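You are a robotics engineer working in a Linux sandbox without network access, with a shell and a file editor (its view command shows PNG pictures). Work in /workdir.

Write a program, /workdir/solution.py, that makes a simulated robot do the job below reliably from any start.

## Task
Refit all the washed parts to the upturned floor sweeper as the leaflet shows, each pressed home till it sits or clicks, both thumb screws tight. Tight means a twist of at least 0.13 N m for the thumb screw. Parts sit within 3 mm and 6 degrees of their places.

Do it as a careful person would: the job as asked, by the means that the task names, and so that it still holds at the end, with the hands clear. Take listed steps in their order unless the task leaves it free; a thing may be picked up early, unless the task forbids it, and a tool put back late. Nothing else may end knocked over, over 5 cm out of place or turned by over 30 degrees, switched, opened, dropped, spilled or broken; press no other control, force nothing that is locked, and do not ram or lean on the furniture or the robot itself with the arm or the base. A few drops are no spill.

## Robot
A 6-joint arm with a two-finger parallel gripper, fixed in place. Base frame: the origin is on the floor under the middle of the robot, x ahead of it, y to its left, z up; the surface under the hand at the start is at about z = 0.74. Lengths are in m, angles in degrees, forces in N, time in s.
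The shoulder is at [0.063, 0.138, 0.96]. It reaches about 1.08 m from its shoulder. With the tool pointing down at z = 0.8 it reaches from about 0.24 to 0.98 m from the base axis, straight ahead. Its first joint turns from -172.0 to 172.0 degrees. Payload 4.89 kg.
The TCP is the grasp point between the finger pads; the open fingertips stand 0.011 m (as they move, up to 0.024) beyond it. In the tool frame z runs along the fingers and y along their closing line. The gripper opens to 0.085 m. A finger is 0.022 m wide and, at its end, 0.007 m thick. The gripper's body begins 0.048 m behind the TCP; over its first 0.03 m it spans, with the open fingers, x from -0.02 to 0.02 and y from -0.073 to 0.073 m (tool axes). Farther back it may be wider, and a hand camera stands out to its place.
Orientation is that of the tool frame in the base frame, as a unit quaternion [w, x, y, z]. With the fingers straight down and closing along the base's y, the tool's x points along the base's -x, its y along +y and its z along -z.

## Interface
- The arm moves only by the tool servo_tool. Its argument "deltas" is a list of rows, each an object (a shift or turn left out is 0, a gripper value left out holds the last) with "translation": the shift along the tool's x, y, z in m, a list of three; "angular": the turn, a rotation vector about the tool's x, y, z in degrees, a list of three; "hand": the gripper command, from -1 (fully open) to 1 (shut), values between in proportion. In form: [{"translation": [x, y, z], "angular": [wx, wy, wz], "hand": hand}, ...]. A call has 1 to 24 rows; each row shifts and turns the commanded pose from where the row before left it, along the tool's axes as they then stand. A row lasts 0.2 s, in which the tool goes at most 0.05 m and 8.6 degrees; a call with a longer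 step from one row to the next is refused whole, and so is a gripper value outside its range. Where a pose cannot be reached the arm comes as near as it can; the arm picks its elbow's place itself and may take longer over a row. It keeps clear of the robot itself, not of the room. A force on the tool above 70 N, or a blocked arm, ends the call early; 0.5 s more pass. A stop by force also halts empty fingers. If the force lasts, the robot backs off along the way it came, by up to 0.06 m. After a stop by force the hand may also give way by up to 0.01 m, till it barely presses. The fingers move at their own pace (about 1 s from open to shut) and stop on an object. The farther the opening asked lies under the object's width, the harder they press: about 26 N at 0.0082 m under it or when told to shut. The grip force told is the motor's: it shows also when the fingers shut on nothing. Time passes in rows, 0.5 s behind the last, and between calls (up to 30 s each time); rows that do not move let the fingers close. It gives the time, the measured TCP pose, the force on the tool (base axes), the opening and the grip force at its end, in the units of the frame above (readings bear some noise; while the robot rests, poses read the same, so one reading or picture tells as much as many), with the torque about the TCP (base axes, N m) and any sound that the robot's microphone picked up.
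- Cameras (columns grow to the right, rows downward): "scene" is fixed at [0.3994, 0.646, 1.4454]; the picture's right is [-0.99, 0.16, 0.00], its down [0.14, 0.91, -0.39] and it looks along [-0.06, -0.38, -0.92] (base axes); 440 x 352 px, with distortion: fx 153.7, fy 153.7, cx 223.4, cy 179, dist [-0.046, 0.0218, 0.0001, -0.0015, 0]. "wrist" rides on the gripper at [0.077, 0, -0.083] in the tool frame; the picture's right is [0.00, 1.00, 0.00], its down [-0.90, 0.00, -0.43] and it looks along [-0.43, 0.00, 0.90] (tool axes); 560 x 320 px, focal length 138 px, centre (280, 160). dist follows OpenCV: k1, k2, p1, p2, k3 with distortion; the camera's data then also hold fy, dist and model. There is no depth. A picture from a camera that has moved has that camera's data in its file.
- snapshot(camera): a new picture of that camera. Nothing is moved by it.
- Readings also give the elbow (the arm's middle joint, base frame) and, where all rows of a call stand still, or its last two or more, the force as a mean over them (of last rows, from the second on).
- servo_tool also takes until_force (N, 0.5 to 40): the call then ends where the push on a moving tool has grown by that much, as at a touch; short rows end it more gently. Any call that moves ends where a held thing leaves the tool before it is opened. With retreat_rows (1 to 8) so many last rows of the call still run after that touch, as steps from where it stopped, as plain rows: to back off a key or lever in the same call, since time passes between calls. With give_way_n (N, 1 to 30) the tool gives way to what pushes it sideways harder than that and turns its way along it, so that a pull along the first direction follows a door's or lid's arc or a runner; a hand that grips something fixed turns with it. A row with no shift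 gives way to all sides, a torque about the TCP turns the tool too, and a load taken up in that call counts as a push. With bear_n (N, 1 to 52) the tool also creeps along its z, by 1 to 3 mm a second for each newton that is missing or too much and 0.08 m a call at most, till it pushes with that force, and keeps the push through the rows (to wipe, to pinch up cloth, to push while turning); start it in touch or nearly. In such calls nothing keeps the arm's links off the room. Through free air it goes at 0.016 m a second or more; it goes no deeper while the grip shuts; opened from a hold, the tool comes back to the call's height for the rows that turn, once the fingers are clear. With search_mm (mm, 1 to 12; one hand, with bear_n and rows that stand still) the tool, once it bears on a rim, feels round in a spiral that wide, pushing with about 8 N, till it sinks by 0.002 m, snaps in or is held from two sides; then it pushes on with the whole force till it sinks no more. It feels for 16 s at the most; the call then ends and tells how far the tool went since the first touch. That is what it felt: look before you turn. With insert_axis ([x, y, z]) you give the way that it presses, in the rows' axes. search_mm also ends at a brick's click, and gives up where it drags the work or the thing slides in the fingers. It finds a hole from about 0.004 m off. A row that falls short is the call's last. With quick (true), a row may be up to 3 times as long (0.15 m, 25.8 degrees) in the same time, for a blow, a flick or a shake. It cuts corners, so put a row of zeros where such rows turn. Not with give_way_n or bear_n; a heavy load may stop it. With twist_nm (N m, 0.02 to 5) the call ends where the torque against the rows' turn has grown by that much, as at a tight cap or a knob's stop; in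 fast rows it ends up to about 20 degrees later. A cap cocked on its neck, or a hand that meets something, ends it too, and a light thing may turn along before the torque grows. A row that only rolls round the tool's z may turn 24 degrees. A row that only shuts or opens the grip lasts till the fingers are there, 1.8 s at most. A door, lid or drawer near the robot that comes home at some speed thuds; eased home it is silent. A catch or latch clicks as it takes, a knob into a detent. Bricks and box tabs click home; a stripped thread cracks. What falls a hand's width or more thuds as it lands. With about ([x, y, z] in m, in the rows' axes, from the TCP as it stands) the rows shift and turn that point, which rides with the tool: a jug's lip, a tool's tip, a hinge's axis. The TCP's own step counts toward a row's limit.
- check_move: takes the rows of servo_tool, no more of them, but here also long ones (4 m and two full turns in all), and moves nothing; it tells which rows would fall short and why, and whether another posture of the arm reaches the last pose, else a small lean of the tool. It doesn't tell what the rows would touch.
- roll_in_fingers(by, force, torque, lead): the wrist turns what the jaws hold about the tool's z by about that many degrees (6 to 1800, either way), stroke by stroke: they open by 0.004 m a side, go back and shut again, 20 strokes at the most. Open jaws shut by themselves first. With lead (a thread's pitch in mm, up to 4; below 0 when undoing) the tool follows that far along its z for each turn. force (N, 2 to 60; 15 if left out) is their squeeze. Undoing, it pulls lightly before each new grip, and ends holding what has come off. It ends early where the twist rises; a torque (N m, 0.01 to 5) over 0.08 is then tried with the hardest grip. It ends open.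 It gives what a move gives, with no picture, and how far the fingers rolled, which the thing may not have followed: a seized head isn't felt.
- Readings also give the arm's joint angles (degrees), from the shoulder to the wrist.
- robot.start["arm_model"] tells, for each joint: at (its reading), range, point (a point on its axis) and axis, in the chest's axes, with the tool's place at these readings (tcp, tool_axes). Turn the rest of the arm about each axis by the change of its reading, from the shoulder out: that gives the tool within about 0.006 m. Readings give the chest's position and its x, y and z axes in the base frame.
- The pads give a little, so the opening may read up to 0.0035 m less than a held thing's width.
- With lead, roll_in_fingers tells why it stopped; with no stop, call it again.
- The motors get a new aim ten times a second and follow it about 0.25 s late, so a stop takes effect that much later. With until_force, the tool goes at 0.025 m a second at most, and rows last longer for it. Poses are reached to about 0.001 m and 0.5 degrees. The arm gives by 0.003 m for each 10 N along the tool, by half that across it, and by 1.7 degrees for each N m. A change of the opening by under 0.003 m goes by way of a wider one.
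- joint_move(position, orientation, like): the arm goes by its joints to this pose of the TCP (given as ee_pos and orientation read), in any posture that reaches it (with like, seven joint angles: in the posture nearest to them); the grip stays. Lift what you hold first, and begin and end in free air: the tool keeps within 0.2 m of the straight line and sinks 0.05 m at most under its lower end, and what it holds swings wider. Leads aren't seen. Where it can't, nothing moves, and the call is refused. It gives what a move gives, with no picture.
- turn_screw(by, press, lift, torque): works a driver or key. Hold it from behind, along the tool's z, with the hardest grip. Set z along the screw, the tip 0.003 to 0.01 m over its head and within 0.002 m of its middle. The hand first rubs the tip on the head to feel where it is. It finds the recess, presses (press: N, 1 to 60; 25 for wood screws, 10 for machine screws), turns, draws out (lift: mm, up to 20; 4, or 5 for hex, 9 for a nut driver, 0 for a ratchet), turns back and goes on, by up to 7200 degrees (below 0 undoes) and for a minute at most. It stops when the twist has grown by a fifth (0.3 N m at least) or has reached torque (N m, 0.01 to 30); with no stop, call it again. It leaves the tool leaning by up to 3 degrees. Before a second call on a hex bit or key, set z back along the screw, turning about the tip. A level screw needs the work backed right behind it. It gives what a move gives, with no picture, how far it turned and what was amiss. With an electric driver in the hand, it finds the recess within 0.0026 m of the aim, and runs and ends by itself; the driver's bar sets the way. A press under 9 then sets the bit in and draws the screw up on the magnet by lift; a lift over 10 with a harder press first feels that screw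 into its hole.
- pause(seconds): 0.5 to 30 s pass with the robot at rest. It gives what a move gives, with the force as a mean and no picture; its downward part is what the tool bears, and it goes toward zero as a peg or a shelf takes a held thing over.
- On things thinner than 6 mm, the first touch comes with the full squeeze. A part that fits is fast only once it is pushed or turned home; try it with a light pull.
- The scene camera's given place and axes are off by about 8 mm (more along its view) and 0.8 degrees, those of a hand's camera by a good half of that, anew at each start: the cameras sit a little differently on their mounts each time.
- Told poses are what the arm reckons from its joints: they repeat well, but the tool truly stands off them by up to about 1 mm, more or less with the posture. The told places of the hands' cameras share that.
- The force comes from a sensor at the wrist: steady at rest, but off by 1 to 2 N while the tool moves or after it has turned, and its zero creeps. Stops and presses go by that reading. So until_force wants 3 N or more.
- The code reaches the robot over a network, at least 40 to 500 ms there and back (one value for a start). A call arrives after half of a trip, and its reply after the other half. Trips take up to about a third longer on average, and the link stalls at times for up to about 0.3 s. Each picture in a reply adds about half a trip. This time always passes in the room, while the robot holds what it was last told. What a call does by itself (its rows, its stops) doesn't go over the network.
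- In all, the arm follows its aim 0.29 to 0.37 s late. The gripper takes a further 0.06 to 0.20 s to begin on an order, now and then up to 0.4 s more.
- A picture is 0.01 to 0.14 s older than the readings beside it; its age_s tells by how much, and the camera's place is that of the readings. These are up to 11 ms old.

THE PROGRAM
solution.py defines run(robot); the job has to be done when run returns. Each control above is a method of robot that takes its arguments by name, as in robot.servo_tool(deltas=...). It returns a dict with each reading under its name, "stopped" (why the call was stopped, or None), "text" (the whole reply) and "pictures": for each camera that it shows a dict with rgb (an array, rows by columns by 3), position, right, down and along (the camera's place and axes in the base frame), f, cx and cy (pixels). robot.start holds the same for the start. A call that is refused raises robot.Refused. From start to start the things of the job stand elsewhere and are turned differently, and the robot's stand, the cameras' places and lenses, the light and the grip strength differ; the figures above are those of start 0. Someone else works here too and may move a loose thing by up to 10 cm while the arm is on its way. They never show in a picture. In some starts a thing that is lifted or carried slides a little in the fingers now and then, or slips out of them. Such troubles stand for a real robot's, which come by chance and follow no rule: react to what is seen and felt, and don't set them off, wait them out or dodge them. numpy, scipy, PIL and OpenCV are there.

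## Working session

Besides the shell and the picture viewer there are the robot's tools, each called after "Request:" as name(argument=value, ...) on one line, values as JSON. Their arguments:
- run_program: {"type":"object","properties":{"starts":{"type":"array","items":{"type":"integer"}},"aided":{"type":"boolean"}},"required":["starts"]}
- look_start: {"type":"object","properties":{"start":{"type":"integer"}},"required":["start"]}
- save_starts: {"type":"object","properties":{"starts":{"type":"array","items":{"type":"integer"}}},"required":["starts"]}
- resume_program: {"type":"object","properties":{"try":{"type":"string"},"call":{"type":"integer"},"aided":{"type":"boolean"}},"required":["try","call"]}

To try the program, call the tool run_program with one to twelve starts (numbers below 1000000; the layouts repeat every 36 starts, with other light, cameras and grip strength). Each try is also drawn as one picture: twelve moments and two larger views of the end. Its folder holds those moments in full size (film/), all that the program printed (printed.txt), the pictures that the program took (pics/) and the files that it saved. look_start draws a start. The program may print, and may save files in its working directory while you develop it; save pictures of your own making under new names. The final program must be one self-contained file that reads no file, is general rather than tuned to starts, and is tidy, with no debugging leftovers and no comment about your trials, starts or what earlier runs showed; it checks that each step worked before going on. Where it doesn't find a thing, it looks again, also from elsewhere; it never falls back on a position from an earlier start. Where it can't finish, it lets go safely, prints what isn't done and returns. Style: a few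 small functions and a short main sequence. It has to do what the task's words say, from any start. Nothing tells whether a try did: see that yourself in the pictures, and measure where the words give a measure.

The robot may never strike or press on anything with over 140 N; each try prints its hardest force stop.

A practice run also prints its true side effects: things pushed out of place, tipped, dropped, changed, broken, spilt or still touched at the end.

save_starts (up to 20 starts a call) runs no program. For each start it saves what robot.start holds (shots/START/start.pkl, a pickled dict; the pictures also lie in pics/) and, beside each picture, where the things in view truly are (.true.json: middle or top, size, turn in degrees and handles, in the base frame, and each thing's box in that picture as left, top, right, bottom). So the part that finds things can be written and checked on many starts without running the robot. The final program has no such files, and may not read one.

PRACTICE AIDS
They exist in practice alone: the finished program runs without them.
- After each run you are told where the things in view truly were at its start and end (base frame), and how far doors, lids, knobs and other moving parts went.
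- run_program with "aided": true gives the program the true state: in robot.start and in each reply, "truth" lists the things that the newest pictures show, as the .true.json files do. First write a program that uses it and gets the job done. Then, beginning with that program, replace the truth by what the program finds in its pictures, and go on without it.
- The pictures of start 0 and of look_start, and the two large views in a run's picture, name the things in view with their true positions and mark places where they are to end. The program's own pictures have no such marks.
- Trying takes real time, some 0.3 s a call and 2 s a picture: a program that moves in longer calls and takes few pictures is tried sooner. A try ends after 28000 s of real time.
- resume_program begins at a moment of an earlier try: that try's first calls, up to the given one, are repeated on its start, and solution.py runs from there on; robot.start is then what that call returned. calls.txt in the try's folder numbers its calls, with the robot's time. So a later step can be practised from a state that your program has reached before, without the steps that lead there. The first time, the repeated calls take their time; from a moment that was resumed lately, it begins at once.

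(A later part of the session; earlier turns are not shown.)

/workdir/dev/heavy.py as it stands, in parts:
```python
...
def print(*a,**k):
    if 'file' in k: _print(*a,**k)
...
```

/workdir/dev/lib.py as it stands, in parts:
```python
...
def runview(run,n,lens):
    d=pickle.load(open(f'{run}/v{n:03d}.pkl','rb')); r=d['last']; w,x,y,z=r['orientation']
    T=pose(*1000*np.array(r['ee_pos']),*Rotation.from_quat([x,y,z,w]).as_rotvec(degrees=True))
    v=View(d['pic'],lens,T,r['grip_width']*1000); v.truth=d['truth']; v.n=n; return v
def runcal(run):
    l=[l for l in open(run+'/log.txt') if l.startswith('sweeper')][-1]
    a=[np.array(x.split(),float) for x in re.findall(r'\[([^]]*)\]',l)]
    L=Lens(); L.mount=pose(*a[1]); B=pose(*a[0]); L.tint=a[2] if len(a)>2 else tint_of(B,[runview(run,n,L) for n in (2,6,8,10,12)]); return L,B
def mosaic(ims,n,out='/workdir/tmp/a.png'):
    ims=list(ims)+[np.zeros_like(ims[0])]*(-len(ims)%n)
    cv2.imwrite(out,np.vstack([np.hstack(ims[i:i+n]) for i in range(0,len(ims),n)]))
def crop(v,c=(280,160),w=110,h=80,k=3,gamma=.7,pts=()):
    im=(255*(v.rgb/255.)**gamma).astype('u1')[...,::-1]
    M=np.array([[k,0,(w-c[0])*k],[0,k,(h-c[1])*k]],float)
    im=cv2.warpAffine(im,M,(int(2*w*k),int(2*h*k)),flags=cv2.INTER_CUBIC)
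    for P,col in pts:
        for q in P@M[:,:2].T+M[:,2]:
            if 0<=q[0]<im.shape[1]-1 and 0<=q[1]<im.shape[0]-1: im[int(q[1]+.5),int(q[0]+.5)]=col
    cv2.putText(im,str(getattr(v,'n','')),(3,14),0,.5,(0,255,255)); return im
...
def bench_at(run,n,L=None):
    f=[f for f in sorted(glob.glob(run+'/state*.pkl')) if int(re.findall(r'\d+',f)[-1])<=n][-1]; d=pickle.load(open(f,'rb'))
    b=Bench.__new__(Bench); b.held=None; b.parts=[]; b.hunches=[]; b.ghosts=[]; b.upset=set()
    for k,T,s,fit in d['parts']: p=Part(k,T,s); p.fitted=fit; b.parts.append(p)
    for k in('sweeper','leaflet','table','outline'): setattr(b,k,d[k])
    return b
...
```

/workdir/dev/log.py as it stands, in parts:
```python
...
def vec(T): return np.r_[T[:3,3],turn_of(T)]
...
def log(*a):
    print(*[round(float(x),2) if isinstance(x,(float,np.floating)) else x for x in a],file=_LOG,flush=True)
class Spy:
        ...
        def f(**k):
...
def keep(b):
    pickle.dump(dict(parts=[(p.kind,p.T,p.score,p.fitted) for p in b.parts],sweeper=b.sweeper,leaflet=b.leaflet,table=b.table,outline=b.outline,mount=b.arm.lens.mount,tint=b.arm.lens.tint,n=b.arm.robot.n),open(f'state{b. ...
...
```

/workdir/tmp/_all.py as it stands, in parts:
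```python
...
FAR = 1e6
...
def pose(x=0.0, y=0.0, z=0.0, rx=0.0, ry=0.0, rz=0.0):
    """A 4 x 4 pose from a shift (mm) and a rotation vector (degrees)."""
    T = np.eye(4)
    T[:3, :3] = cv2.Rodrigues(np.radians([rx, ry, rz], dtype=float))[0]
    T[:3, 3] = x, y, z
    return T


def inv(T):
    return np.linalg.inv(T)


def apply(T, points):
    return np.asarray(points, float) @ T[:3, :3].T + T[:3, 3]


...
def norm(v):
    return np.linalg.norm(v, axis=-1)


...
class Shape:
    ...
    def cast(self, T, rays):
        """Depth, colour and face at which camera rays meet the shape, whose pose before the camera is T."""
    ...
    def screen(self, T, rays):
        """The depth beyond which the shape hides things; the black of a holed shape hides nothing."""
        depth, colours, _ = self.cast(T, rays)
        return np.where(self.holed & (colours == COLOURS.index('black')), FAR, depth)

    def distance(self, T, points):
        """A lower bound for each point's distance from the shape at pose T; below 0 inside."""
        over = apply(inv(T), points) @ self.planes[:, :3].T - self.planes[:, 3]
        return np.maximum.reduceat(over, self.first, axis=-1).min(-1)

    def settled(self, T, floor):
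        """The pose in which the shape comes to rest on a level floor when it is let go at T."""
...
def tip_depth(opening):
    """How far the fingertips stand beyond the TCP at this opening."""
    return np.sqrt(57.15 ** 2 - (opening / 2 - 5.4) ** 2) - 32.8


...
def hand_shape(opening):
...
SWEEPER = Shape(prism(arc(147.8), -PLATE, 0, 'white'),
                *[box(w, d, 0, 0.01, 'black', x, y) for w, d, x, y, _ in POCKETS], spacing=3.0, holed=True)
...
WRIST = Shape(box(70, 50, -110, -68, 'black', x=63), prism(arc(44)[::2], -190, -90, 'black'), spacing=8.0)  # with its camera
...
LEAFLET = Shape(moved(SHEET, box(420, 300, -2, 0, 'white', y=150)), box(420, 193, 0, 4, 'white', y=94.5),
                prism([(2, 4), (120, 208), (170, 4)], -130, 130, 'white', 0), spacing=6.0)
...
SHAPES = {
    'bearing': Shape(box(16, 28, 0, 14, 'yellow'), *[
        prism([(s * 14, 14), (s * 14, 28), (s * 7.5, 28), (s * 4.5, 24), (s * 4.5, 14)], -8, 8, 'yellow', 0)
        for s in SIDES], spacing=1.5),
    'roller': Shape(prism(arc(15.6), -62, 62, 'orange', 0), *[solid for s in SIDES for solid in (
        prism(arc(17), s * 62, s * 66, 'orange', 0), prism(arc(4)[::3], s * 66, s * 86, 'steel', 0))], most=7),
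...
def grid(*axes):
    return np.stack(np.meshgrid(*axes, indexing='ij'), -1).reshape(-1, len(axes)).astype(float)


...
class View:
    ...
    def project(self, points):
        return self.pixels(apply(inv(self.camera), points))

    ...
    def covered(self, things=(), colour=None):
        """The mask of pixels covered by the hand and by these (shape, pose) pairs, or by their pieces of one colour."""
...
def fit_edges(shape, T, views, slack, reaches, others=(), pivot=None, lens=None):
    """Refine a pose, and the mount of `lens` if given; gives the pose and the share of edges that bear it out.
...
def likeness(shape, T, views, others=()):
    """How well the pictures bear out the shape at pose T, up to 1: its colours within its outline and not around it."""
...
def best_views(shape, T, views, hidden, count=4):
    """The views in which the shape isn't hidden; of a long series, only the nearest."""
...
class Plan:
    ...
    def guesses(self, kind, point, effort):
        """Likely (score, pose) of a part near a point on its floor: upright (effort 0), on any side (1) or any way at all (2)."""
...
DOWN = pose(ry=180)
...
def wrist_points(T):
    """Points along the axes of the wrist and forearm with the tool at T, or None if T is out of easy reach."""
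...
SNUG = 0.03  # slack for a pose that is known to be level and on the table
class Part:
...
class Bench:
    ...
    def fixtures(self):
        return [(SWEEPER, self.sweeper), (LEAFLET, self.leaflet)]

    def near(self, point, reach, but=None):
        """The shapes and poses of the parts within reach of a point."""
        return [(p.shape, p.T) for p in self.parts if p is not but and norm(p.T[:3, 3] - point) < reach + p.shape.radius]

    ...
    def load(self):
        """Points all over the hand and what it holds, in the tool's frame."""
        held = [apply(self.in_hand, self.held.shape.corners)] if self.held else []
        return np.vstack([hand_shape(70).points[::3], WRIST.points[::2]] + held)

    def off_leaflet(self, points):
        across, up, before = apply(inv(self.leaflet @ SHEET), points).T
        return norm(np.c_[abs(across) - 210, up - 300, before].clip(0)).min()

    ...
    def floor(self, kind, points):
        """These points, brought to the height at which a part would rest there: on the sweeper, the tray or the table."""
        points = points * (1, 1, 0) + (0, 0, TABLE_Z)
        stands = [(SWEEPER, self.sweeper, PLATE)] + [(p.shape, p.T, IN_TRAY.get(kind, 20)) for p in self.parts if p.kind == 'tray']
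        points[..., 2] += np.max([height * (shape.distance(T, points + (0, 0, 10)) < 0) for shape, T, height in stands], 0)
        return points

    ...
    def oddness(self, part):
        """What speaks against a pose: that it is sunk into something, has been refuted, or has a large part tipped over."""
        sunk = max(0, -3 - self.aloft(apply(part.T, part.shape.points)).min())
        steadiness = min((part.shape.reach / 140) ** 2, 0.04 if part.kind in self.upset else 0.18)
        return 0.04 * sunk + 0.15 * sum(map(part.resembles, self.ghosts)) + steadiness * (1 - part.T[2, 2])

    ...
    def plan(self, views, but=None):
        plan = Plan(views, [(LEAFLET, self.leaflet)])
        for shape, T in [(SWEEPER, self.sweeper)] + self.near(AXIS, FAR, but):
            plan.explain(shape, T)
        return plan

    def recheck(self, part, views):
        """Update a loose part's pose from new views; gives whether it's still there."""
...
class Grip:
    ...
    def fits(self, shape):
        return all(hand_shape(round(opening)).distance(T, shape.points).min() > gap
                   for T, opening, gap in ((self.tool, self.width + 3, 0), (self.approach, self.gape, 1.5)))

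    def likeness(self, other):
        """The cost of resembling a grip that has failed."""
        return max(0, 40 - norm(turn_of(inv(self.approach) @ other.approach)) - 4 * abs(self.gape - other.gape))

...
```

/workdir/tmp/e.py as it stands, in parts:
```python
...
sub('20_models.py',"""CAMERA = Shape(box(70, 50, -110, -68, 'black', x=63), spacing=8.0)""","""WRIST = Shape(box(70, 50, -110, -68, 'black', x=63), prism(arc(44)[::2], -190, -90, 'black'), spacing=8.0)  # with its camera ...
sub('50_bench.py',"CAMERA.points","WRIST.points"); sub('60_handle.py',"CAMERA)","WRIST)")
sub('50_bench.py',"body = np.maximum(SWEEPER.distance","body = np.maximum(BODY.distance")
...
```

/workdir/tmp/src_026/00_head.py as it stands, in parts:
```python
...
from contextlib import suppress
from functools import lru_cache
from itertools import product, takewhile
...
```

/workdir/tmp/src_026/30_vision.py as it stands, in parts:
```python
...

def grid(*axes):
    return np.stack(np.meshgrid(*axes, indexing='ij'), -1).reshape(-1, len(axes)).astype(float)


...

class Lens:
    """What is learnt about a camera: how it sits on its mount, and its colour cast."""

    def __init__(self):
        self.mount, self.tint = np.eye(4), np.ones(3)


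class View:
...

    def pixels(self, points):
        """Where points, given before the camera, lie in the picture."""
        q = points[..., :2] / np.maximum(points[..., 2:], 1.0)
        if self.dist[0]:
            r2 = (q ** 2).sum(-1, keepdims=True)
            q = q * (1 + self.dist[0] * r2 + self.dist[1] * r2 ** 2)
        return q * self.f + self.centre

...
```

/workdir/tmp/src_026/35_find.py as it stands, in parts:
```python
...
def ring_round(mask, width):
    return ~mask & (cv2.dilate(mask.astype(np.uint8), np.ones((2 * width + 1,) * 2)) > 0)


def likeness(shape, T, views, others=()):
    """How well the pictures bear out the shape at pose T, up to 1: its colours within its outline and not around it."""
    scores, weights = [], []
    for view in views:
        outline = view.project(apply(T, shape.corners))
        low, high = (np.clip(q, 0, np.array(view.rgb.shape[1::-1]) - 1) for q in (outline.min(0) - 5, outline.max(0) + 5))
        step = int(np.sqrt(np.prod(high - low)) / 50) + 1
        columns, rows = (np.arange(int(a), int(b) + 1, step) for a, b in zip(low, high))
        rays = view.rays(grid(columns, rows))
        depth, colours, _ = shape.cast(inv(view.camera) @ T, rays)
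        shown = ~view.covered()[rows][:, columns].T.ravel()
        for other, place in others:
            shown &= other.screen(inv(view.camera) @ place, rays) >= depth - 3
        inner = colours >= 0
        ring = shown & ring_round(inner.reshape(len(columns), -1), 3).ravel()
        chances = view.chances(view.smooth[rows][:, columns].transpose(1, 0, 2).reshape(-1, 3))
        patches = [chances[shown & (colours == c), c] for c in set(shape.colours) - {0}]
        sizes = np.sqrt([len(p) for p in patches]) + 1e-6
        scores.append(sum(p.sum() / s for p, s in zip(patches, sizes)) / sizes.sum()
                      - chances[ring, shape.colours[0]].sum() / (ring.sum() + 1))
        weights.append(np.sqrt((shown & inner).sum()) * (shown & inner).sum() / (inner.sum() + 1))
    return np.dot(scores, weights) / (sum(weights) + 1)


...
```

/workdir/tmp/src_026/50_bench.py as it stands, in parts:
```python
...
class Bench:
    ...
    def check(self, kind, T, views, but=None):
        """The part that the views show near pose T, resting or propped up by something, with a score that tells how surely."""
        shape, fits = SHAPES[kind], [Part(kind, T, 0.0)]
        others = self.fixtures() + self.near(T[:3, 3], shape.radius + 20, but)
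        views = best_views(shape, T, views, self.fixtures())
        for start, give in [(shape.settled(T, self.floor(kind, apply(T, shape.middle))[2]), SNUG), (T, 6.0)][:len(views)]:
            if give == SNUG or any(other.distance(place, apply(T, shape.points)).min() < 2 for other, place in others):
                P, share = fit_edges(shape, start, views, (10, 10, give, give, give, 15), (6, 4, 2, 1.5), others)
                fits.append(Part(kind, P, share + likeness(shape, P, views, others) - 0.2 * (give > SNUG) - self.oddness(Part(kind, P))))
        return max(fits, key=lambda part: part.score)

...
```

```bash
cd /workdir && kill -- -$(cat /tmp/bash_jobs.1000/84704edaf0af/pid); cat > dev/t_cand.py <<'E'
from dev.lib import *
# cache the guesses of each six-view case
def case(i,C=pickle.load(open('tmp/six.pkl','rb'))):
    run,n,k,T,ns,t=C[i]
    L,_=runcal(run); V=[runview(run,m,L) for m in ns]
    b=bench_at(run,n); me=min([p for p in b.parts if p.kind==k and not p.fitted],key=lambda p:norm(p.T[:3,3]-T[:3,3]),default=Part(k,T))
    me.T=T; b.upset={k}; return b,me,V,t
C=pickle.load(open('tmp/six.pkl','rb'))
def mine(): return [i for i,c in enumerate(C) if c[2] in sys.argv[2:] or str(i) in sys.argv[2:] or len(sys.argv)<3][int(sys.argv[1])::2]
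if __name__=='__main__':
    import cProfile,pstats
    b,me,V,t=case(int(sys.argv[1])); print(me.kind)
    cProfile.run('b.recheck(me,V)','tmp/prof'); pstats.Stats('tmp/prof').sort_stats('cumtime').print_stats(14)
E
./py dev/t_cand.py 3 | cut -c1-120 | tail -20;  ./py dev/t_cand.py 130 | cut -c1-120 | tail -18
```

```text
   Ordered by: cumulative time
   List reduced from 248 to 14 due to restriction <14>

   ncalls  tottime  percall  cumtime  percall filename:lineno(function)
        1    0.000    0.000   19.992   19.992 {built-in method builtins.exec}
        1    0.000    0.000   19.991   19.991 <string>:1(<module>)
        1    0.002    0.002   19.991   19.991 /workdir/tmp/_all.py:924(recheck)
        1    0.002    0.002   12.082   12.082 /workdir/tmp/_all.py:602(guesses)
       33    1.365    0.041   12.053    0.365 /workdir/tmp/_all.py:587(match)
    21732    4.283    0.000    8.010    0.000 /workdir/tmp/_all.py:133(cast)
       13    0.002    0.000    5.615    0.432 /workdir/tmp/_all.py:907(check)
       26    0.040    0.002    3.597    0.138 /workdir/tmp/_all.py:431(fit_edges)
      624    0.171    0.000    2.948    0.005 /workdir/tmp/_all.py:405(measure_edges)
    43559    2.539    0.000    2.539    0.000 {method 'reduceat' of 'numpy.ufunc' objects}
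     9702    0.088    0.000    2.420    0.000 /workdir/tmp/_all.py:145(screen)
      624    0.270    0.000    2.330    0.004 /workdir/tmp/_all.py:384(visible_edges)
        1    0.000    0.000    2.292    2.292 /workdir/tmp/_all.py:918(plan)
      786    0.153    0.000    2.195    0.003 /workdir/tmp/_all.py:359(chances)



   ncalls  tottime  percall  cumtime  percall filename:lineno(function)
        1    0.000    0.000   14.534   14.534 {built-in method builtins.exec}
        1    0.000    0.000   14.533   14.533 <string>:1(<module>)
        1    0.002    0.002   14.533   14.533 /workdir/tmp/_all.py:924(recheck)
        1    0.003    0.003   10.570   10.570 /workdir/tmp/_all.py:602(guesses)
       33    1.467    0.044   10.549    0.320 /workdir/tmp/_all.py:587(match)
    13290    2.097    0.000    5.448    0.000 /workdir/tmp/_all.py:133(cast)
    26662    2.506    0.000    2.506    0.000 {method 'reduceat' of 'numpy.ufunc' objects}
       13    0.001    0.000    2.102    0.162 /workdir/tmp/_all.py:907(check)
        1    0.000    0.000    1.859    1.859 /workdir/tmp/_all.py:918(plan)
      396    0.089    0.000    1.736    0.004 /workdir/tmp/_all.py:359(chances)
        1    0.010    0.010    1.697    1.697 /workdir/tmp/_all.py:553(__init__)
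        1    1.527    1.527    1.625    1.625 /workdir/tmp/_all.py:305(colour_table)
       13    0.024    0.002    1.568    0.121 /workdir/tmp/_all.py:431(fit_edges)
     8202    1.548    0.000    1.548    0.000 /workdir/tmp/_all.py:342(pixels)
```

```bash
cd /workdir && mkdir -p tmp/g && rm -rf tmp/src_027 && cp -r src tmp/src_027 && cat > dev/t_guess.py <<'E'
from dev.t_cand import *
for i in mine():
    b,me,V,t=case(i)
    G=b.plan(V,me).guesses(me.kind,b.floor(me.kind,me.centre),2)
    pickle.dump(G,open(f'tmp/g/{i}.pkl','wb'))
E
(SRC=tmp/src_027 nohup ./two dev/t_guess.py > /dev/null 2>&1 &) ; ./py - <<'P'
from dev.t_cand import *
ims=[]
for i,c in enumerate(C):
    t=c[5]
    if c[2] in('wiper','caster','cover','guard'):
        b,me,V,t=case(i)
        p=np.array(t['centre'])*1000 if t else me.centre
        if norm((p-b.sweeper[:3,3])[:2])<150:
            v=V[4]; v.n=i; w=75 if me.shape.reach>45 else 40
            ims.append(crop(v,v.project(p),w,w,110/w,gamma=.8))
mosaic(ims,7)
P
```

```text
Traceback (most recent call last):
  File "<stdin>", line 11, in <module>
  File "/workdir/dev/lib.py", line 36, in mosaic
    cv2.imwrite(out,np.vstack([np.hstack(ims[i:i+n]) for i in range(0,len(ims),n)]))
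                               ~~~~~~~~~^^^^^^^^^^^^
ValueError: all the input array dimensions except for the concatenation axis must match exactly, but along dimension 0, the array at index 0 has size 219 and the array at index 2 has size 220
```

View /workdir/tmp/a.png

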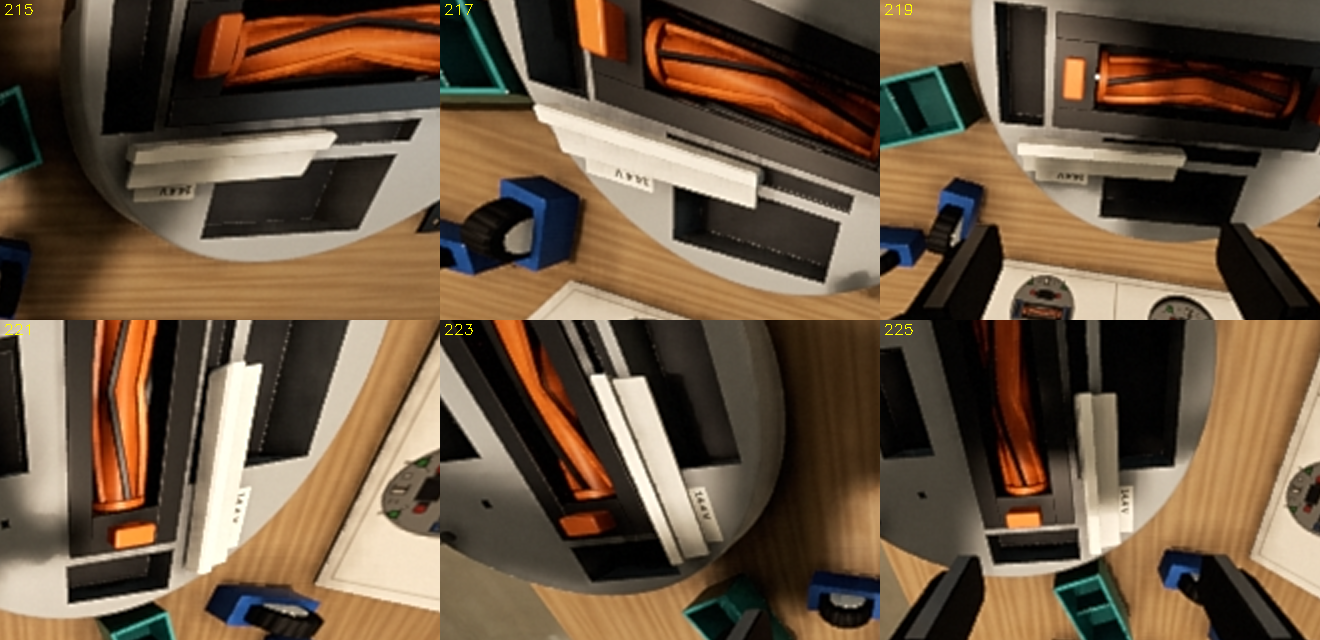

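```bash
cd /workdir && sed -i 's/(int(2\*w\*k),int(2\*h\*k))/(round(2*w*k),round(2*h*k))/' dev/lib.py && ./py - <<'P'
from dev.t_cand import *
ims=[]
for i,c in enumerate(C):
    t=c[5]
    if c[2] in('wiper','caster','cover','guard'):
        b,me,V,t=case(i)
        p=np.array(t['centre'])*1000 if t else me.centre
        if norm((p-b.sweeper[:3,3])[:2])<150:
            v=V[4]; v.n=i; w=75 if me.shape.reach>45 else 40; print(i,end=' ')
            ims.append(crop(v,v.project(p),w,w,110/w,gamma=.8))
mosaic(ims,7)
P
```

```text
2 10 31 38 108 118 122 129 134 141 142 150 160 165 172 176 186 187 198 212 213 217 228 230 235 
```

View /workdir/tmp/a.png

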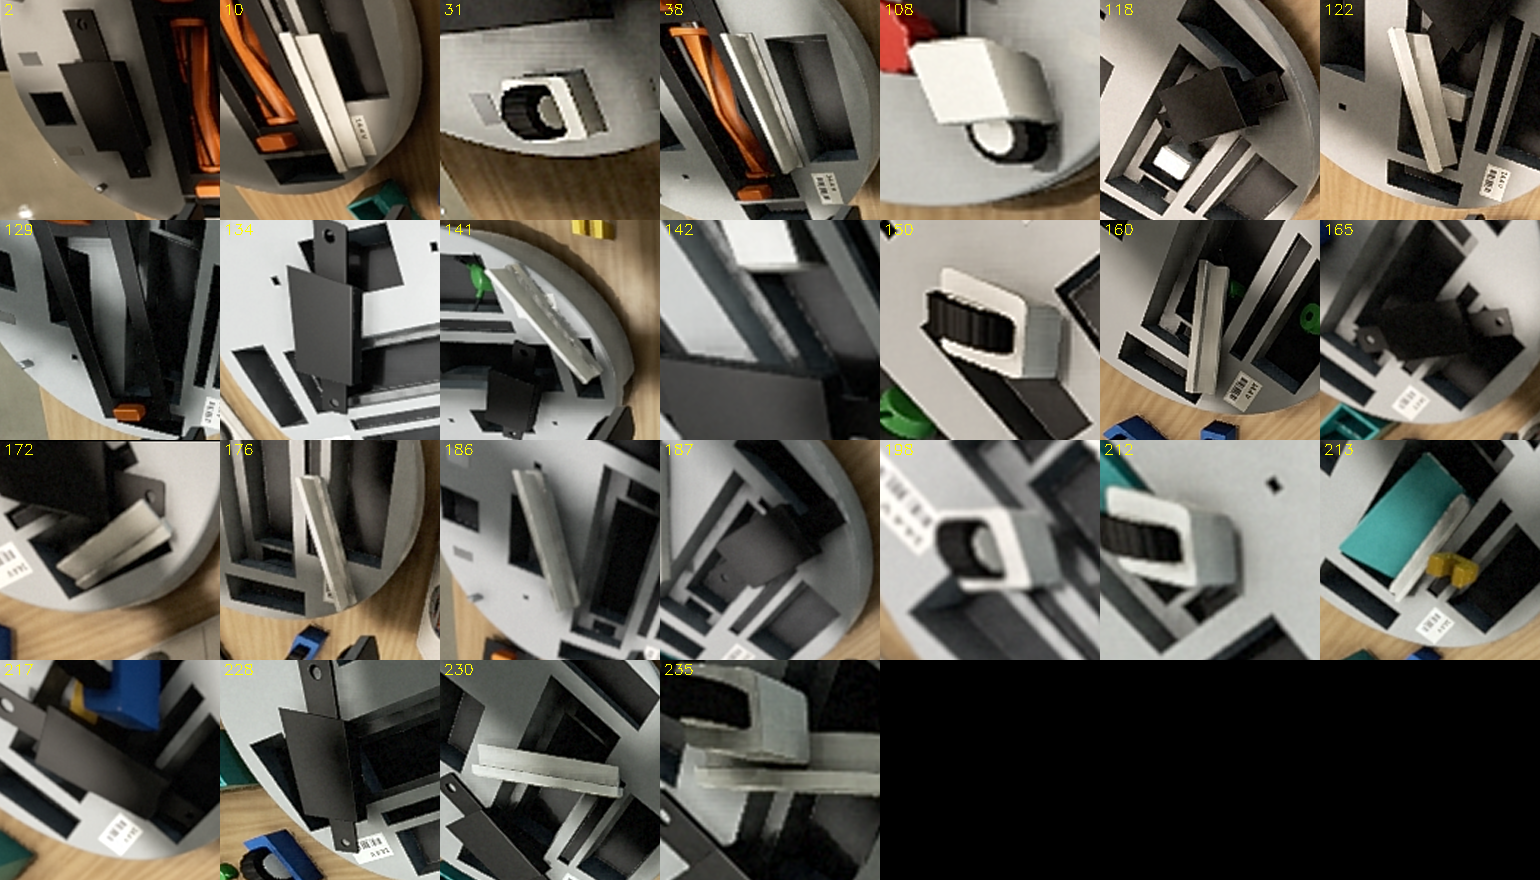

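```bash
cd /workdir && cat > dev/t_feat.py <<'E'
from dev.t_cand import *
# cache the refined candidates
for i in mine():
    while not os.path.exists(f'tmp/g/{i}.pkl'): time.sleep(5)
    b,me,V,t=case(i); kind=me.kind; shape=me.shape; out=[]
    for n,(g,T) in enumerate([(0,me.T)]+pickle.load(open(f'tmp/g/{i}.pkl','rb'))):
        others = b.fixtures() + b.near(T[:3, 3], shape.radius + 20, me)
        views = best_views(shape, T, V, b.fixtures())
        for start, give in [(shape.settled(T, b.floor(kind, apply(T, shape.middle))[2]), SNUG), (T, 6.0)][:len(views)]:
            if give == SNUG or any(other.distance(place, apply(T, shape.points)).min() < 2 for other, place in others):
                P, share = fit_edges(shape, start, views, (10, 10, give, give, give, 15), (6, 4, 2, 1.5), others)
                out.append(dict(n=n,g=g,T=Part(kind,P).T,share=share,like=likeness(shape,P,views,others),free=give>SNUG,odd=b.oddness(Part(kind,P))))
    pickle.dump(out,open(f'tmp/g/c{i}.pkl','wb'))
E
sleep 420; ls tmp/g | wc -l
```

```text
74
```

```bash
cd /workdir && ./py - <<'P'
from dev.lib import *
run='runs/026_start88'; L,B=runcal(run); b=bench_at(run,403)
V=[runview(run,n,L) for n in (393,395,397,399,401,403)]
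P,s=fit_edges(LEAFLET,b.leaflet,V,(10,10,SNUG,SNUG,SNUG,4),(6,4,2),[(SWEEPER,b.sweeper)])
print(vec(inv(b.leaflet)@P),s)
d=pickle.load(open(run+'/close403.pkl','rb')); T=d['T']@pose(5.5,-4.14,8.,15.18,-89.07,15.18)
tool=T@pose(19.62,0,13.24,147.45,0,103.24)@DOWN; print(vec(tool@DOWN))
tool[2,3]=790
h=hand_shape(38)
print(b.off_leaflet(apply(tool,b.load())),LEAFLET.distance(b.leaflet,apply(tool,h.points)).min(),h.distance(tool,apply(b.leaflet,LEAFLET.points)).min(), h.distance(tool,apply(T,SHAPES['bearing'].points)).min(), WRIST.distance(tool,apply(b.leaflet,LEAFLET.points)).min(),b.off_leaflet(wrist_points(tool)))
print(apply(inv(b.leaflet),T[:3,3]), tip_depth(38))
for p in b.parts:
    if norm(p.centre-T[:3,3])<150: print(p.kind,p.centre,h.distance(tool,apply(p.T,p.shape.points)).min())
P
grep -n "#405" runs/026_start88/log.txt | cut -c1-400
```

```text
[ 0.18  1.39  0.01 -0.    0.01 -0.23] 0.31929347826086957
[782.1  185.96 767.62  -7.83 -18.96 -44.4 ]
10.875686559823983 1.549355234902123 6.374134700621312 7.223915566175492 29.47344677762871 81.04017278197477
[-227.54   10.5     7.99] 22.708220111979813
cover [721.43 284.96 746.89] 45.66853012729871
538:  #405 servo 12 {'until_force': 6} p [782.3 185.9 790. ] F [-0.3  0.2 -0.2] w 38.0 g 0.0 STOP9 
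```

```bash
cd /workdir && sleep 570; ls tmp/g | wc -l
```

```text
174
```

```bash
cd /workdir && while pgrep -f t_guess.py >/dev/null; do sleep 5; done; SRC=tmp/src_027 ./two dev/t_feat.py; ls tmp/g | wc -l
```

```text
Still running in the background as job /tmp/bash_jobs.1000/936618741b33 (pid 10926).
```

```bash
cd /workdir && cat > dev/t_rank.py <<'E'
from dev.t_cand import *
def edge_field(image, faint):
    dx, dy = (cv2.Sobel(image, -1, *order) for order in ((1, 0), (0, 1)))
    squares = (dx + 1j * dy) ** 2
    return squares.sum(2) / (cv2.dilate(abs(squares).sum(2), np.ones((3, 3))) + faint ** 2)
def fields(v):
    s=np.log(v.smooth+15); hp=s-0.8*cv2.GaussianBlur(s,(0,0),2.5)
    return [edge_field(s,.5),edge_field(hp,.35),edge_field(hp,.7)]
def drawn(shape,T,view,others):
    outline = view.project(apply(T, shape.corners))
    low, high = (np.clip(q, 0, np.array(view.rgb.shape[1::-1]) - 1) for q in (outline.min(0) - 5, outline.max(0) + 5))
    columns, rows = (np.arange(int(a), int(b) + 1) for a, b in zip(low, high))
    if min(len(rows),len(columns))<4: return None
    rays = view.rays(grid(rows,columns)[:,::-1])
    depth, colours, faces = shape.cast(inv(view.camera) @ T, rays)
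    shown = ~view.covered()[rows][:, columns].ravel()
    inner=colours>=0; sh=(len(rows),len(columns))
    near=-cv2.dilate(-depth.reshape(sh),np.ones((5,5))).ravel(); shown&=near<FAR
    for other, place in others:
        shown[shown] &= other.screen(inv(view.camera) @ place, rays[shown]) >= near[shown] - 3
    img=(np.c_[faces,np.cos(2*colours),np.sin(2*colours),inner]*inner[:,None]).reshape(*sh,-1).astype(np.float32)
    img=np.dstack([img,np.where(inner,depth,near).reshape(sh).clip(0,1000).astype(np.float32)/15])
    F=edge_field(cv2.GaussianBlur(img,(0,0),1.0),1.2).ravel()[shown]
    out=[(abs(F)**2).sum(),shown.sum()]
    for O in view.F:
        O=O[rows][:,columns].ravel()[shown]; out+=[(O*F.conj()).real.sum(),(abs(O)**2).sum()]
    return out
if __name__=='__main__':
  for i in mine():
    b,me,V,t=case(i); cs=pickle.load(open(f'tmp/g/c{i}.pkl','rb')); keep=[]
    for v in V: v.F=fields(v)
    for c in cs: c['score']=c['share']+c['like']-.2*c['free']-c['odd']
    for c in sorted(cs,key=lambda c:-c['score']):
        if c['score']<max(x['score'] for x in cs)-.6: break
        p=apply(c['T'],me.shape.points[::5])
        if any(k['tree'].query(p)[0].max()<1.5 for k in keep): continue
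        c['tree']=cKDTree(apply(c['T'],me.shape.points)); keep.append(c)
        others = b.fixtures() + b.near(c['T'][:3, 3], me.shape.radius + 20, me)
        c['f']=np.array([r for v in best_views(me.shape,c['T'],V,b.fixtures()) if (r:=drawn(me.shape,c['T'],v,others))]).reshape(-1,8)
        if t:
            e,y,tt=err(Part(me.kind,c['T']),[t]); c['ok']=norm(e)<4 and abs(tt)<12; c['e']=(norm(e),tt)
    for c in keep: del c['tree']
    pickle.dump(keep,open(f'tmp/g/f{i}.pkl','wb'))
E
time ./two dev/t_rank.py
```

```text
real	2m0.557s
user	3m19.965s
sys	0m4.122s
```

```bash
cd /workdir && cat > dev/t_rank2.py <<'E'
from dev.t_cand import *
D={i:pickle.load(open(f'tmp/g/f{i}.pkl','rb')) for i in range(len(C))}
have=[i for i in D if D[i] and any(c.get('ok') for c in D[i])]
print('no right candidate',[(i,C[i][2],C[i][5]['tilt'],C[i][5]['centre'][2]) for i in D if C[i][5] and i not in have]); print(len(have))
def ncc(c,k): f=c['f'].sum(0); return f[2+2*k]/np.sqrt(f[0]*f[3+2*k]+1)
def gain(c,k,p,cs): 
    g=lambda c:(c['f'][:,2+2*k]-p*c['f'][:,0]).sum()/max(1,len(c['f']))
    return g(c)/max(abs(g(x)) for x in cs)
def wrong(fn): return [i for i in have if not max(D[i],key=lambda c:fn(c,D[i]))['ok']]
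if __name__=='__main__':
  w=wrong(lambda c,cs:c['score']+.08*(c['n']==0)); print('now',len(w),[(i,C[i][2]) for i in w])
  for k in range(3):
    print(k,'ncc',[len(wrong(lambda c,cs:c['score']+a*ncc(c,k))) for a in(1,2,4,8,100)],*[(p,[len(wrong(lambda c,cs:c['score']+a*gain(c,k,p,cs))) for a in(.5,1,2,4,100)]) for p in(0,.2,.4)])
E
./py dev/t_rank2.py
```

```text
no right candidate [(5, 'screw', 49, 0.814), (10, 'wiper', 103, 0.807), (42, 'screw', 30, 0.82), (122, 'wiper', 138, 0.803), (141, 'wiper', 0, 0.815), (148, 'brush', 138, 0.795), (160, 'wiper', 75, 0.799), (172, 'wiper', 49, 0.799), (187, 'cover', 0, 0.809), (213, 'wiper', 36, 0.797), (214, 'filter', 90, 0.786), (217, 'cover', 11, 0.814), (230, 'wiper', 103, 0.807)]
188
now 6 [(31, 'caster'), (100, 'wiper'), (116, 'brush'), (118, 'cover'), (133, 'bearing'), (144, 'brush')]
0 ncc [3, 3, 2, 3, 5] (0, [2, 2, 3, 3, 4]) (0.2, [2, 2, 3, 5, 5]) (0.4, [3, 4, 4, 5, 5])
1 ncc [2, 2, 2, 2, 2] (0, [2, 1, 2, 2, 2]) (0.2, [1, 2, 2, 2, 2]) (0.4, [2, 3, 3, 3, 3])
2 ncc [3, 2, 2, 2, 2] (0, [2, 1, 2, 2, 2]) (0.2, [1, 1, 2, 2, 2]) (0.4, [3, 3, 3, 3, 4])
```

```bash
cd /workdir && ./py - <<'P'
from dev.t_rank2 import *
tilt=lambda c:int(np.degrees(np.arccos(np.clip(c['T'][2,2],-1,1))))
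for i in D:
    if not D[i]: print(i,'none'); continue
    a=max(D[i],key=lambda c:c['score']+.08*(c['n']==0)); b=max(D[i],key=lambda c:c['score']+2*ncc(c,1))
    if i not in have and (a is not b and abs(tilt(a)-tilt(b))>10 or ncc(b,1)<.6 or C[i][5]) or i in have and not b['ok']: print(i,C[i][2],'T' if C[i][5] else '-',*[f"| {tilt(c)} {c['score']:.2f} {ncc(c,1):.2f}" for c in [a,b]+[c for c in D[i] if c.get('ok')][:1]])
for k in SHAPES:
    x=sorted(max(ncc(c,1) for c in D[i] if c.get('ok',1)) for i in D if C[i][2]==k and D[i] and (i in have or not C[i][5]))
    if x: print(k,np.array(x[:4]),np.median(x).round(2))
P
```

```text
no right candidate [(5, 'screw', 49, 0.814), (10, 'wiper', 103, 0.807), (42, 'screw', 30, 0.82), (122, 'wiper', 138, 0.803), (141, 'wiper', 0, 0.815), (148, 'brush', 138, 0.795), (160, 'wiper', 75, 0.799), (172, 'wiper', 49, 0.799), (187, 'cover', 0, 0.809), (213, 'wiper', 36, 0.797), (214, 'filter', 90, 0.786), (217, 'cover', 11, 0.814), (230, 'wiper', 103, 0.807)]
188
5 screw T | 65 0.93 0.09 | 2 0.80 0.16
10 wiper T | 0 0.65 0.42 | 0 0.65 0.42
11 cup - | 0 0.92 0.48 | 0 0.92 0.48
12 cup - | 0 1.24 0.49 | 0 1.24 0.49
13 cup - | 69 0.65 0.19 | 69 0.65 0.19
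14 cup - | 0 1.25 0.50 | 0 1.25 0.50
15 cup - | 0 1.21 0.49 | 0 1.21 0.49
16 cup - | 90 1.13 0.27 | 89 1.05 0.32
22 lid - | 0 1.44 0.22 | 179 1.13 0.41
39 cup - | 0 0.93 0.32 | 0 0.93 0.32
40 cup - | 0 0.87 0.31 | 0 0.87 0.31
41 cup - | 65 0.71 0.21 | 65 0.71 0.21
42 screw T | 0 1.20 0.19 | 0 1.20 0.19
85 cup - | 0 0.92 0.47 | 0 0.92 0.47
101 cup - | 0 1.06 0.46 | 0 1.06 0.46
108 caster - | 89 1.09 0.32 | 89 1.09 0.32
109 caster - | 90 1.10 0.34 | 90 1.10 0.34
110 caster - | 90 1.33 0.34 | 90 1.33 0.34
111 caster - | 90 1.22 0.33 | 90 1.22 0.33
114 lid - | 0 1.46 0.28 | 0 1.46 0.28
118 cover T | 0 0.21 0.08 | 0 0.21 0.08 | 2 -0.28 0.01
122 wiper T | 0 0.43 0.12 | 0 0.43 0.12
126 cup - | 89 1.22 0.32 | 89 1.22 0.32
132 lid - | 0 1.55 0.28 | 0 1.55 0.28
133 bearing T | 179 1.33 0.29 | 179 1.33 0.29 | 90 1.30 0.31
136 lid - | 0 1.48 0.28 | 0 1.48 0.28
137 cup - | 0 1.18 0.47 | 0 1.18 0.47
141 wiper T | 103 0.51 0.14 | 103 0.54 0.14
142 caster - | 0 0.16 0.01 | 0 0.16 0.01
148 brush T | 3 0.89 0.09 | 3 0.89 0.09
155 cup - | 0 1.08 0.50 | 0 1.08 0.50
156 lid - | 0 1.56 0.26 | 0 1.56 0.26
160 wiper T | 19 0.64 0.37 | 19 0.64 0.37
166 lid - | 0 1.61 0.31 | 0 1.61 0.31
169 cup - | 0 1.04 0.47 | 0 1.04 0.47
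172 wiper T | 0 0.15 0.04 | 0 0.15 0.04
173 cup - | 0 1.16 0.46 | 0 1.16 0.46
179 caster - | 90 1.29 0.35 | 90 1.29 0.35
182 lid - | 0 1.50 0.27 | 0 1.50 0.27
187 cover T | 0 0.32 0.10 | 0 0.32 0.10
194 bearing - | 89 1.32 0.31 | 89 1.32 0.31
199 battery - | 0 1.44 0.38 | 0 1.44 0.38
203 lid - | 28 1.18 0.27 | 28 1.18 0.27
209 cup - | 0 1.06 0.45 | 0 1.06 0.45
212 caster - | 0 1.12 0.36 | 0 1.12 0.36
213 wiper T | 0 0.07 0.02 | 0 0.07 0.02
214 filter T | 0 0.28 0.02 | 0 0.28 0.02
217 cover T | 0 0.01 0.01 | 0 0.02 0.05
224 lid - | 0 1.46 0.31 | 0 1.46 0.31
227 cup - | 0 1.18 0.48 | 0 1.18 0.48
229 lid - | 0 1.57 0.24 | 0 1.57 0.24
230 wiper T | 0 0.21 -0.10 | 0 0.21 -0.10
235 caster - | 14 0.59 0.38 | 14 0.59 0.38
bearing [0.28 0.29 0.3  0.3 ] 0.33
roller [0.4  0.4  0.41 0.41] 0.41
guard [0.32 0.34 0.35 0.35] 0.35
wiper [0.32 0.49 0.5  0.55] 0.5
cup [0.26 0.32 0.33 0.34] 0.46
battery [0.38 0.39 0.39 0.39] 0.42
filter [0.28 0.29 0.44 0.44] 0.49
lid [0.3  0.31 0.4  0.4 ] 0.44
cover [0.01 0.23 0.28 0.29] 0.32
screw [0.2  0.2  0.22 0.22] 0.25
caster [0.01 0.33 0.34 0.34] 0.36
wheel [0.31 0.36 0.36 0.36] 0.39
brush [0.14 0.2  0.21 0.21] 0.23
```

```bash
cd /workdir && sed -i 's/np.where(inner,depth,near).reshape(sh).clip(0,1000)/np.where(inner,depth,depth[inner].max(initial=0)).reshape(sh)/; s/\.astype(np.float32)\/15\])/.astype(np.float32)\/25])/; s/    out=\[(abs(F)\*\*2).sum(),shown.sum()\]/    out=[(abs(F)**2).sum(),shown.sum()]; view.P=np.zeros(view.rgb.shape[:2]); view.P[tuple(grid(rows,columns).astype(int)[shown].T)]=abs(F)/' dev/t_rank.py && ./py - <<'P'
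from dev.t_rank import *
import copy
D={i:pickle.load(open(f'tmp/g/f{i}.pkl','rb')) for i in range(len(C))}
rows=[]
for i in (11,13,16,22,39,126,133,5,42):
    b,me,V,t=case(i); v=V[5 if me.shape.reach>45 else 3]; v.F=fields(v); c=D[i][0]; drawn(me.shape,c['T'],v,[]); v.n=i
    p=v.project(apply(c['T'],me.shape.middle)); w=55 if me.shape.reach>45 else 30
    col=[crop(v,p,w,w,85/w)]
    for im in (abs(v.F[2]),v.P):
        v.rgb=np.dstack([im*255]*3); col.append(crop(v,p,w,w,85/w,gamma=1))
    rows.append(np.vstack(col))
mosaic(rows,9)
P
```

```text
(no output)
```

View /workdir/tmp/a.png

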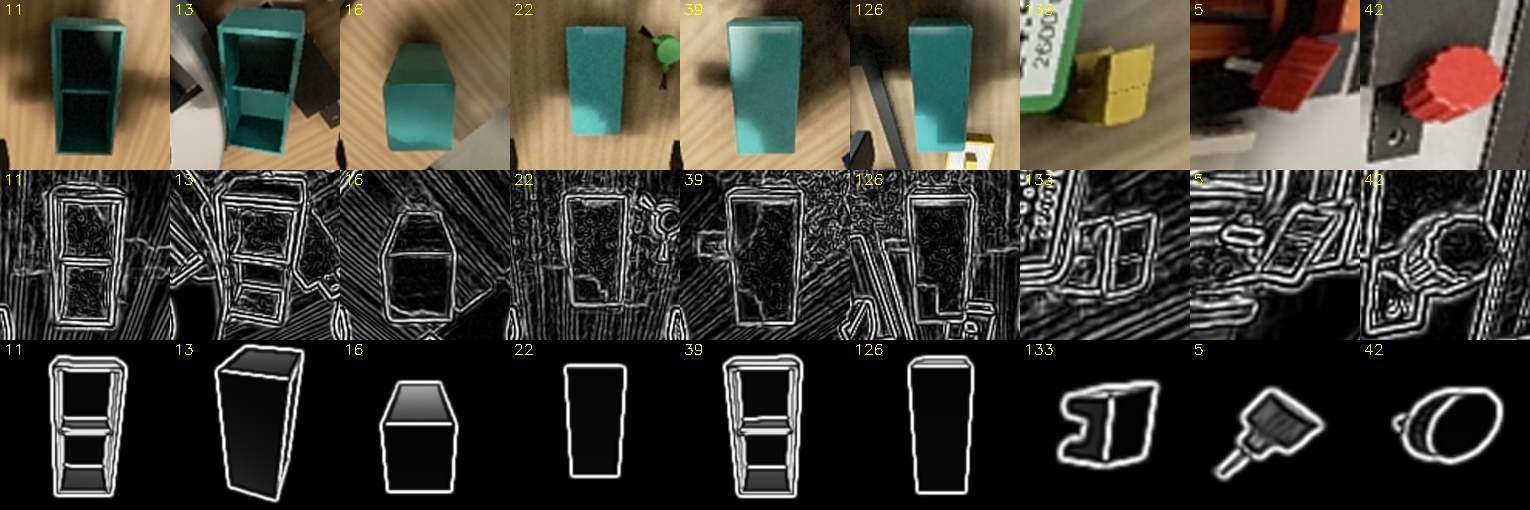

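```bash
cd /workdir && ./py - <<'P'
from dev.sub import *
sub('00_head.py','from functools import lru_cache','from functools import cached_property, lru_cache')
sub('30_vision.py','''class Lens:''','''def edge_field(image, faint):
    """The edge at each pixel as a complex number: its angle is twice the edge's, its size up to 1 for a plain edge."""
    squares = (cv2.Sobel(image, -1, 1, 0) + 1j * cv2.Sobel(image, -1, 0, 1)) ** 2
    return squares.sum(2) / (cv2.dilate(abs(squares).sum(2), np.ones((3, 3))) + faint ** 2)


def blurred(field, sigma):
    return cv2.GaussianBlur(field.real, (0, 0), sigma) + 1j * cv2.GaussianBlur(field.imag, (0, 0), sigma)


def sketch(shape, T, rays, width):
    """The depths, colours and edge field of a shape, whose pose before the camera is T, along rows of so many rays."""
    depth, colours, faces = shape.cast(T, rays)
    image = np.c_[faces, np.cos(2 * colours), np.sin(2 * colours)] * (colours >= 0)[:, None]
    return depth, colours, edge_field(cv2.GaussianBlur(image.astype(np.float32).reshape(-1, width, 5), (3, 3), 0.7), 1.2).ravel()


class Lens:''')
sub('30_vision.py','''    def pixels(self, points):''','''    @cached_property
    def edges(self):
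        """The picture's edge field, less what soft shadows and the grain of the wood add to it."""
        field = edge_field(np.log(self.smooth + 15), FAINT)
        return field - 0.7 * blurred(field, 3)

    def pixels(self, points):''')
sub('30_vision.py','def grid(*axes):','FAINT = 0.7\n\n\ndef grid(*axes):')
sub('35_find.py','''    """How well the pictures bear out the shape at pose T, up to 1: its colours within its outline and not around it."""
    scores, weights = [], []''','''    """How well the pictures bear out the shape at pose T, up to 1: by its colours within its outline and not around it, and by its edges."""
    scores, weights, sums = [], [], np.array([0.0, 1.0, 1.0])''')
sub('35_find.py','''        step = int(np.sqrt(np.prod(high - low)) / 50) + 1
        columns, rows = (np.arange(int(a), int(b) + 1, step) for a, b in zip(low, high))
        rays = view.rays(grid(columns, rows))
        depth, colours, _ = shape.cast(inv(view.camera) @ T, rays)
        shown = ~view.covered()[rows][:, columns].T.ravel()
        for other, place in others:
            shown &= other.screen(inv(view.camera) @ place, rays) >= depth - 3
        inner = colours >= 0
        ring = shown & ring_round(inner.reshape(len(columns), -1), 3).ravel()
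        chances = view.chances(view.smooth[rows][:, columns].transpose(1, 0, 2).reshape(-1, 3))
''','''        step = int(np.sqrt(np.prod(high - low)) / 110) + 1
        columns, rows = (np.arange(int(a), int(b) + 1, step) for a, b in zip(low, high))
        rays = view.rays(grid(rows, columns)[:, ::-1])
        depth, colours, edges = sketch(shape, inv(view.camera) @ T, rays, len(columns))
        behind = np.min([other.screen(inv(view.camera) @ place, rays) for other, place in others], 0) + 3
        behind[view.covered()[rows][:, columns].ravel()] = 0
        inner, shown = colours >= 0, behind >= depth
        ring = shown & ring_round(inner.reshape(len(rows), -1), 3).ravel()
        about = cv2.erode(depth.reshape(len(rows), -1), np.ones((5, 5))).ravel() < behind.clip(max=FAR)
        drawn, seen = edges[about], view.edges[rows][:, columns].ravel()[about]
        sums += [np.vdot(a, b).real for a, b in ((drawn, seen), (drawn, drawn), (seen, seen))]
        chances = view.chances(view.smooth[rows][:, columns].reshape(-1, 3))
''')
sub('35_find.py','''    return np.dot(scores, weights) / (sum(weights) + 1)''','''    return np.dot(scores, weights) / (sum(weights) + 1), sums[0] / np.sqrt(sums[1] * sums[2])''')
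sub('35_find.py','def likeness(shape, T, views, others=()):','def likeness(shape, T, views, others):')
sub('50_bench.py','''                fits.append(Part(kind, P, share + likeness(shape, P, views, others) - 0.2 * (give > SNUG) - self.oddness(Part(kind, P))))''','''                by_colours, by_edges = likeness(shape, P, views, others)
                score = share + by_colours + 2 * (by_edges - 0.35) * (kind in self.upset)
                fits.append(Part(kind, P, score - 0.2 * (give > SNUG) - self.oddness(Part(kind, P))))''')
P
cat > dev/t_rank.py <<'E'
from dev.t_cand import *
import dev.lib as lib
for i in mine():
    b,me,V,t=case(i); cs=pickle.load(open(f'tmp/g/f{i}.pkl','rb'))
    for c in cs: c['f']=[]
    for off,faint,hp in ((15,.7,.7),(15,.4,.7),(15,1.2,.7),(15,.7,0),(40,.5,.7)):
      for v in V: f=edge_field(np.log(v.smooth + off), faint); v.edges=f-hp*blurred(f,3)
      for c in cs:
        others = b.fixtures() + b.near(c['T'][:3, 3], me.shape.radius + 20, me)
        c['f'].append(likeness(me.shape,c['T'],best_views(me.shape,c['T'],V,b.fixtures()),others)[1])
    pickle.dump(cs,open(f'tmp/g/f{i}.pkl','wb'))
E
cat > dev/t_rank2.py <<'E'
from dev.t_cand import *
D={i:pickle.load(open(f'tmp/g/f{i}.pkl','rb')) for i in range(len(C))}
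have=[i for i in D if D[i] and any(c.get('ok') for c in D[i])]
def wrong(fn): return [i for i in have if not max(D[i],key=fn)['ok']]
for k in range(5):
    m=np.array([max(c['f'][k] for c in D[i] if c['ok'])-max([c['f'][k] for c in D[i] if c['e'][0]>5 or abs(c['e'][1])>25]+[0]) for i in have]); g=np.array([max(c['f'][k] for c in D[i] if c['ok']) for i in have])
    print(k,[len(wrong(lambda c:c['score']+a*c['f'][k])) for a in(1,2,4,8,100)],'margin',np.percentile(m,[2,5,10,50]).round(3).tolist(),'right',np.percentile(g,[2,5,10,50]),'false',np.sort([max(c['f'][k] for c in D[i]) for i in D if C[i][5] and i not in have])[-6:])
for k in SHAPES:
    x=sorted(max(c['f'][0] for c in D[i] if c.get('ok',1)) for i in D if C[i][2]==k and D[i] and (i in have or not C[i][5]))
    if x: print(k,np.array(x[:4]),np.median(x).round(2),end='; ')
E
time ./two dev/t_rank.py; ./py dev/t_rank2.py
```

```text
0 [2, 1, 1, 1, 1] margin [0.061, 0.077, 0.134, 0.342] right [0.3  0.35 0.39 0.5 ] false [0.15 0.16 0.2  0.23 0.23 0.3 ]
1 [2, 1, 1, 1, 1] margin [0.057, 0.074, 0.131, 0.333] right [0.29 0.35 0.37 0.49] false [0.14 0.15 0.2  0.22 0.23 0.29]
2 [2, 1, 1, 1, 1] margin [0.064, 0.08, 0.132, 0.349] right [0.3  0.36 0.41 0.51] false [0.15 0.17 0.19 0.23 0.23 0.31]
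3 [2, 1, 1, 1, 1] margin [0.065, 0.084, 0.151, 0.366] right [0.41 0.48 0.5  0.59] false [0.22 0.26 0.3  0.33 0.33 0.4 ]
4 [2, 1, 1, 1, 1] margin [0.063, 0.083, 0.138, 0.352] right [0.3  0.39 0.42 0.53] false [0.15 0.16 0.21 0.24 0.25 0.32]
bearing [0.42 0.45 0.49 0.5 ] 0.57; roller [0.23 0.27 0.3  0.3 ] 0.3; guard [0.4  0.44 0.45 0.47] 0.48; wiper [0.46 0.48 0.51 0.52] 0.51; cup [0.21 0.33 0.38 0.39] 0.48; battery [0.45 0.46 0.46 0.46] 0.49; filter [0.48 0.48 0.52 0.53] 0.58; lid [0.4  0.6  0.62 0.62] 0.65; cover [0.01 0.37 0.43 0.49] 0.51; screw [0.35 0.43 0.45 0.46] 0.5; caster [-0.    0.38  0.42  0.44] 0.49; wheel [0.37 0.38 0.38 0.39] 0.43; brush [0.34 0.34 0.38 0.39] 0.49; 
real	7m40.715s
user	14m3.450s
sys	0m4.120s
```

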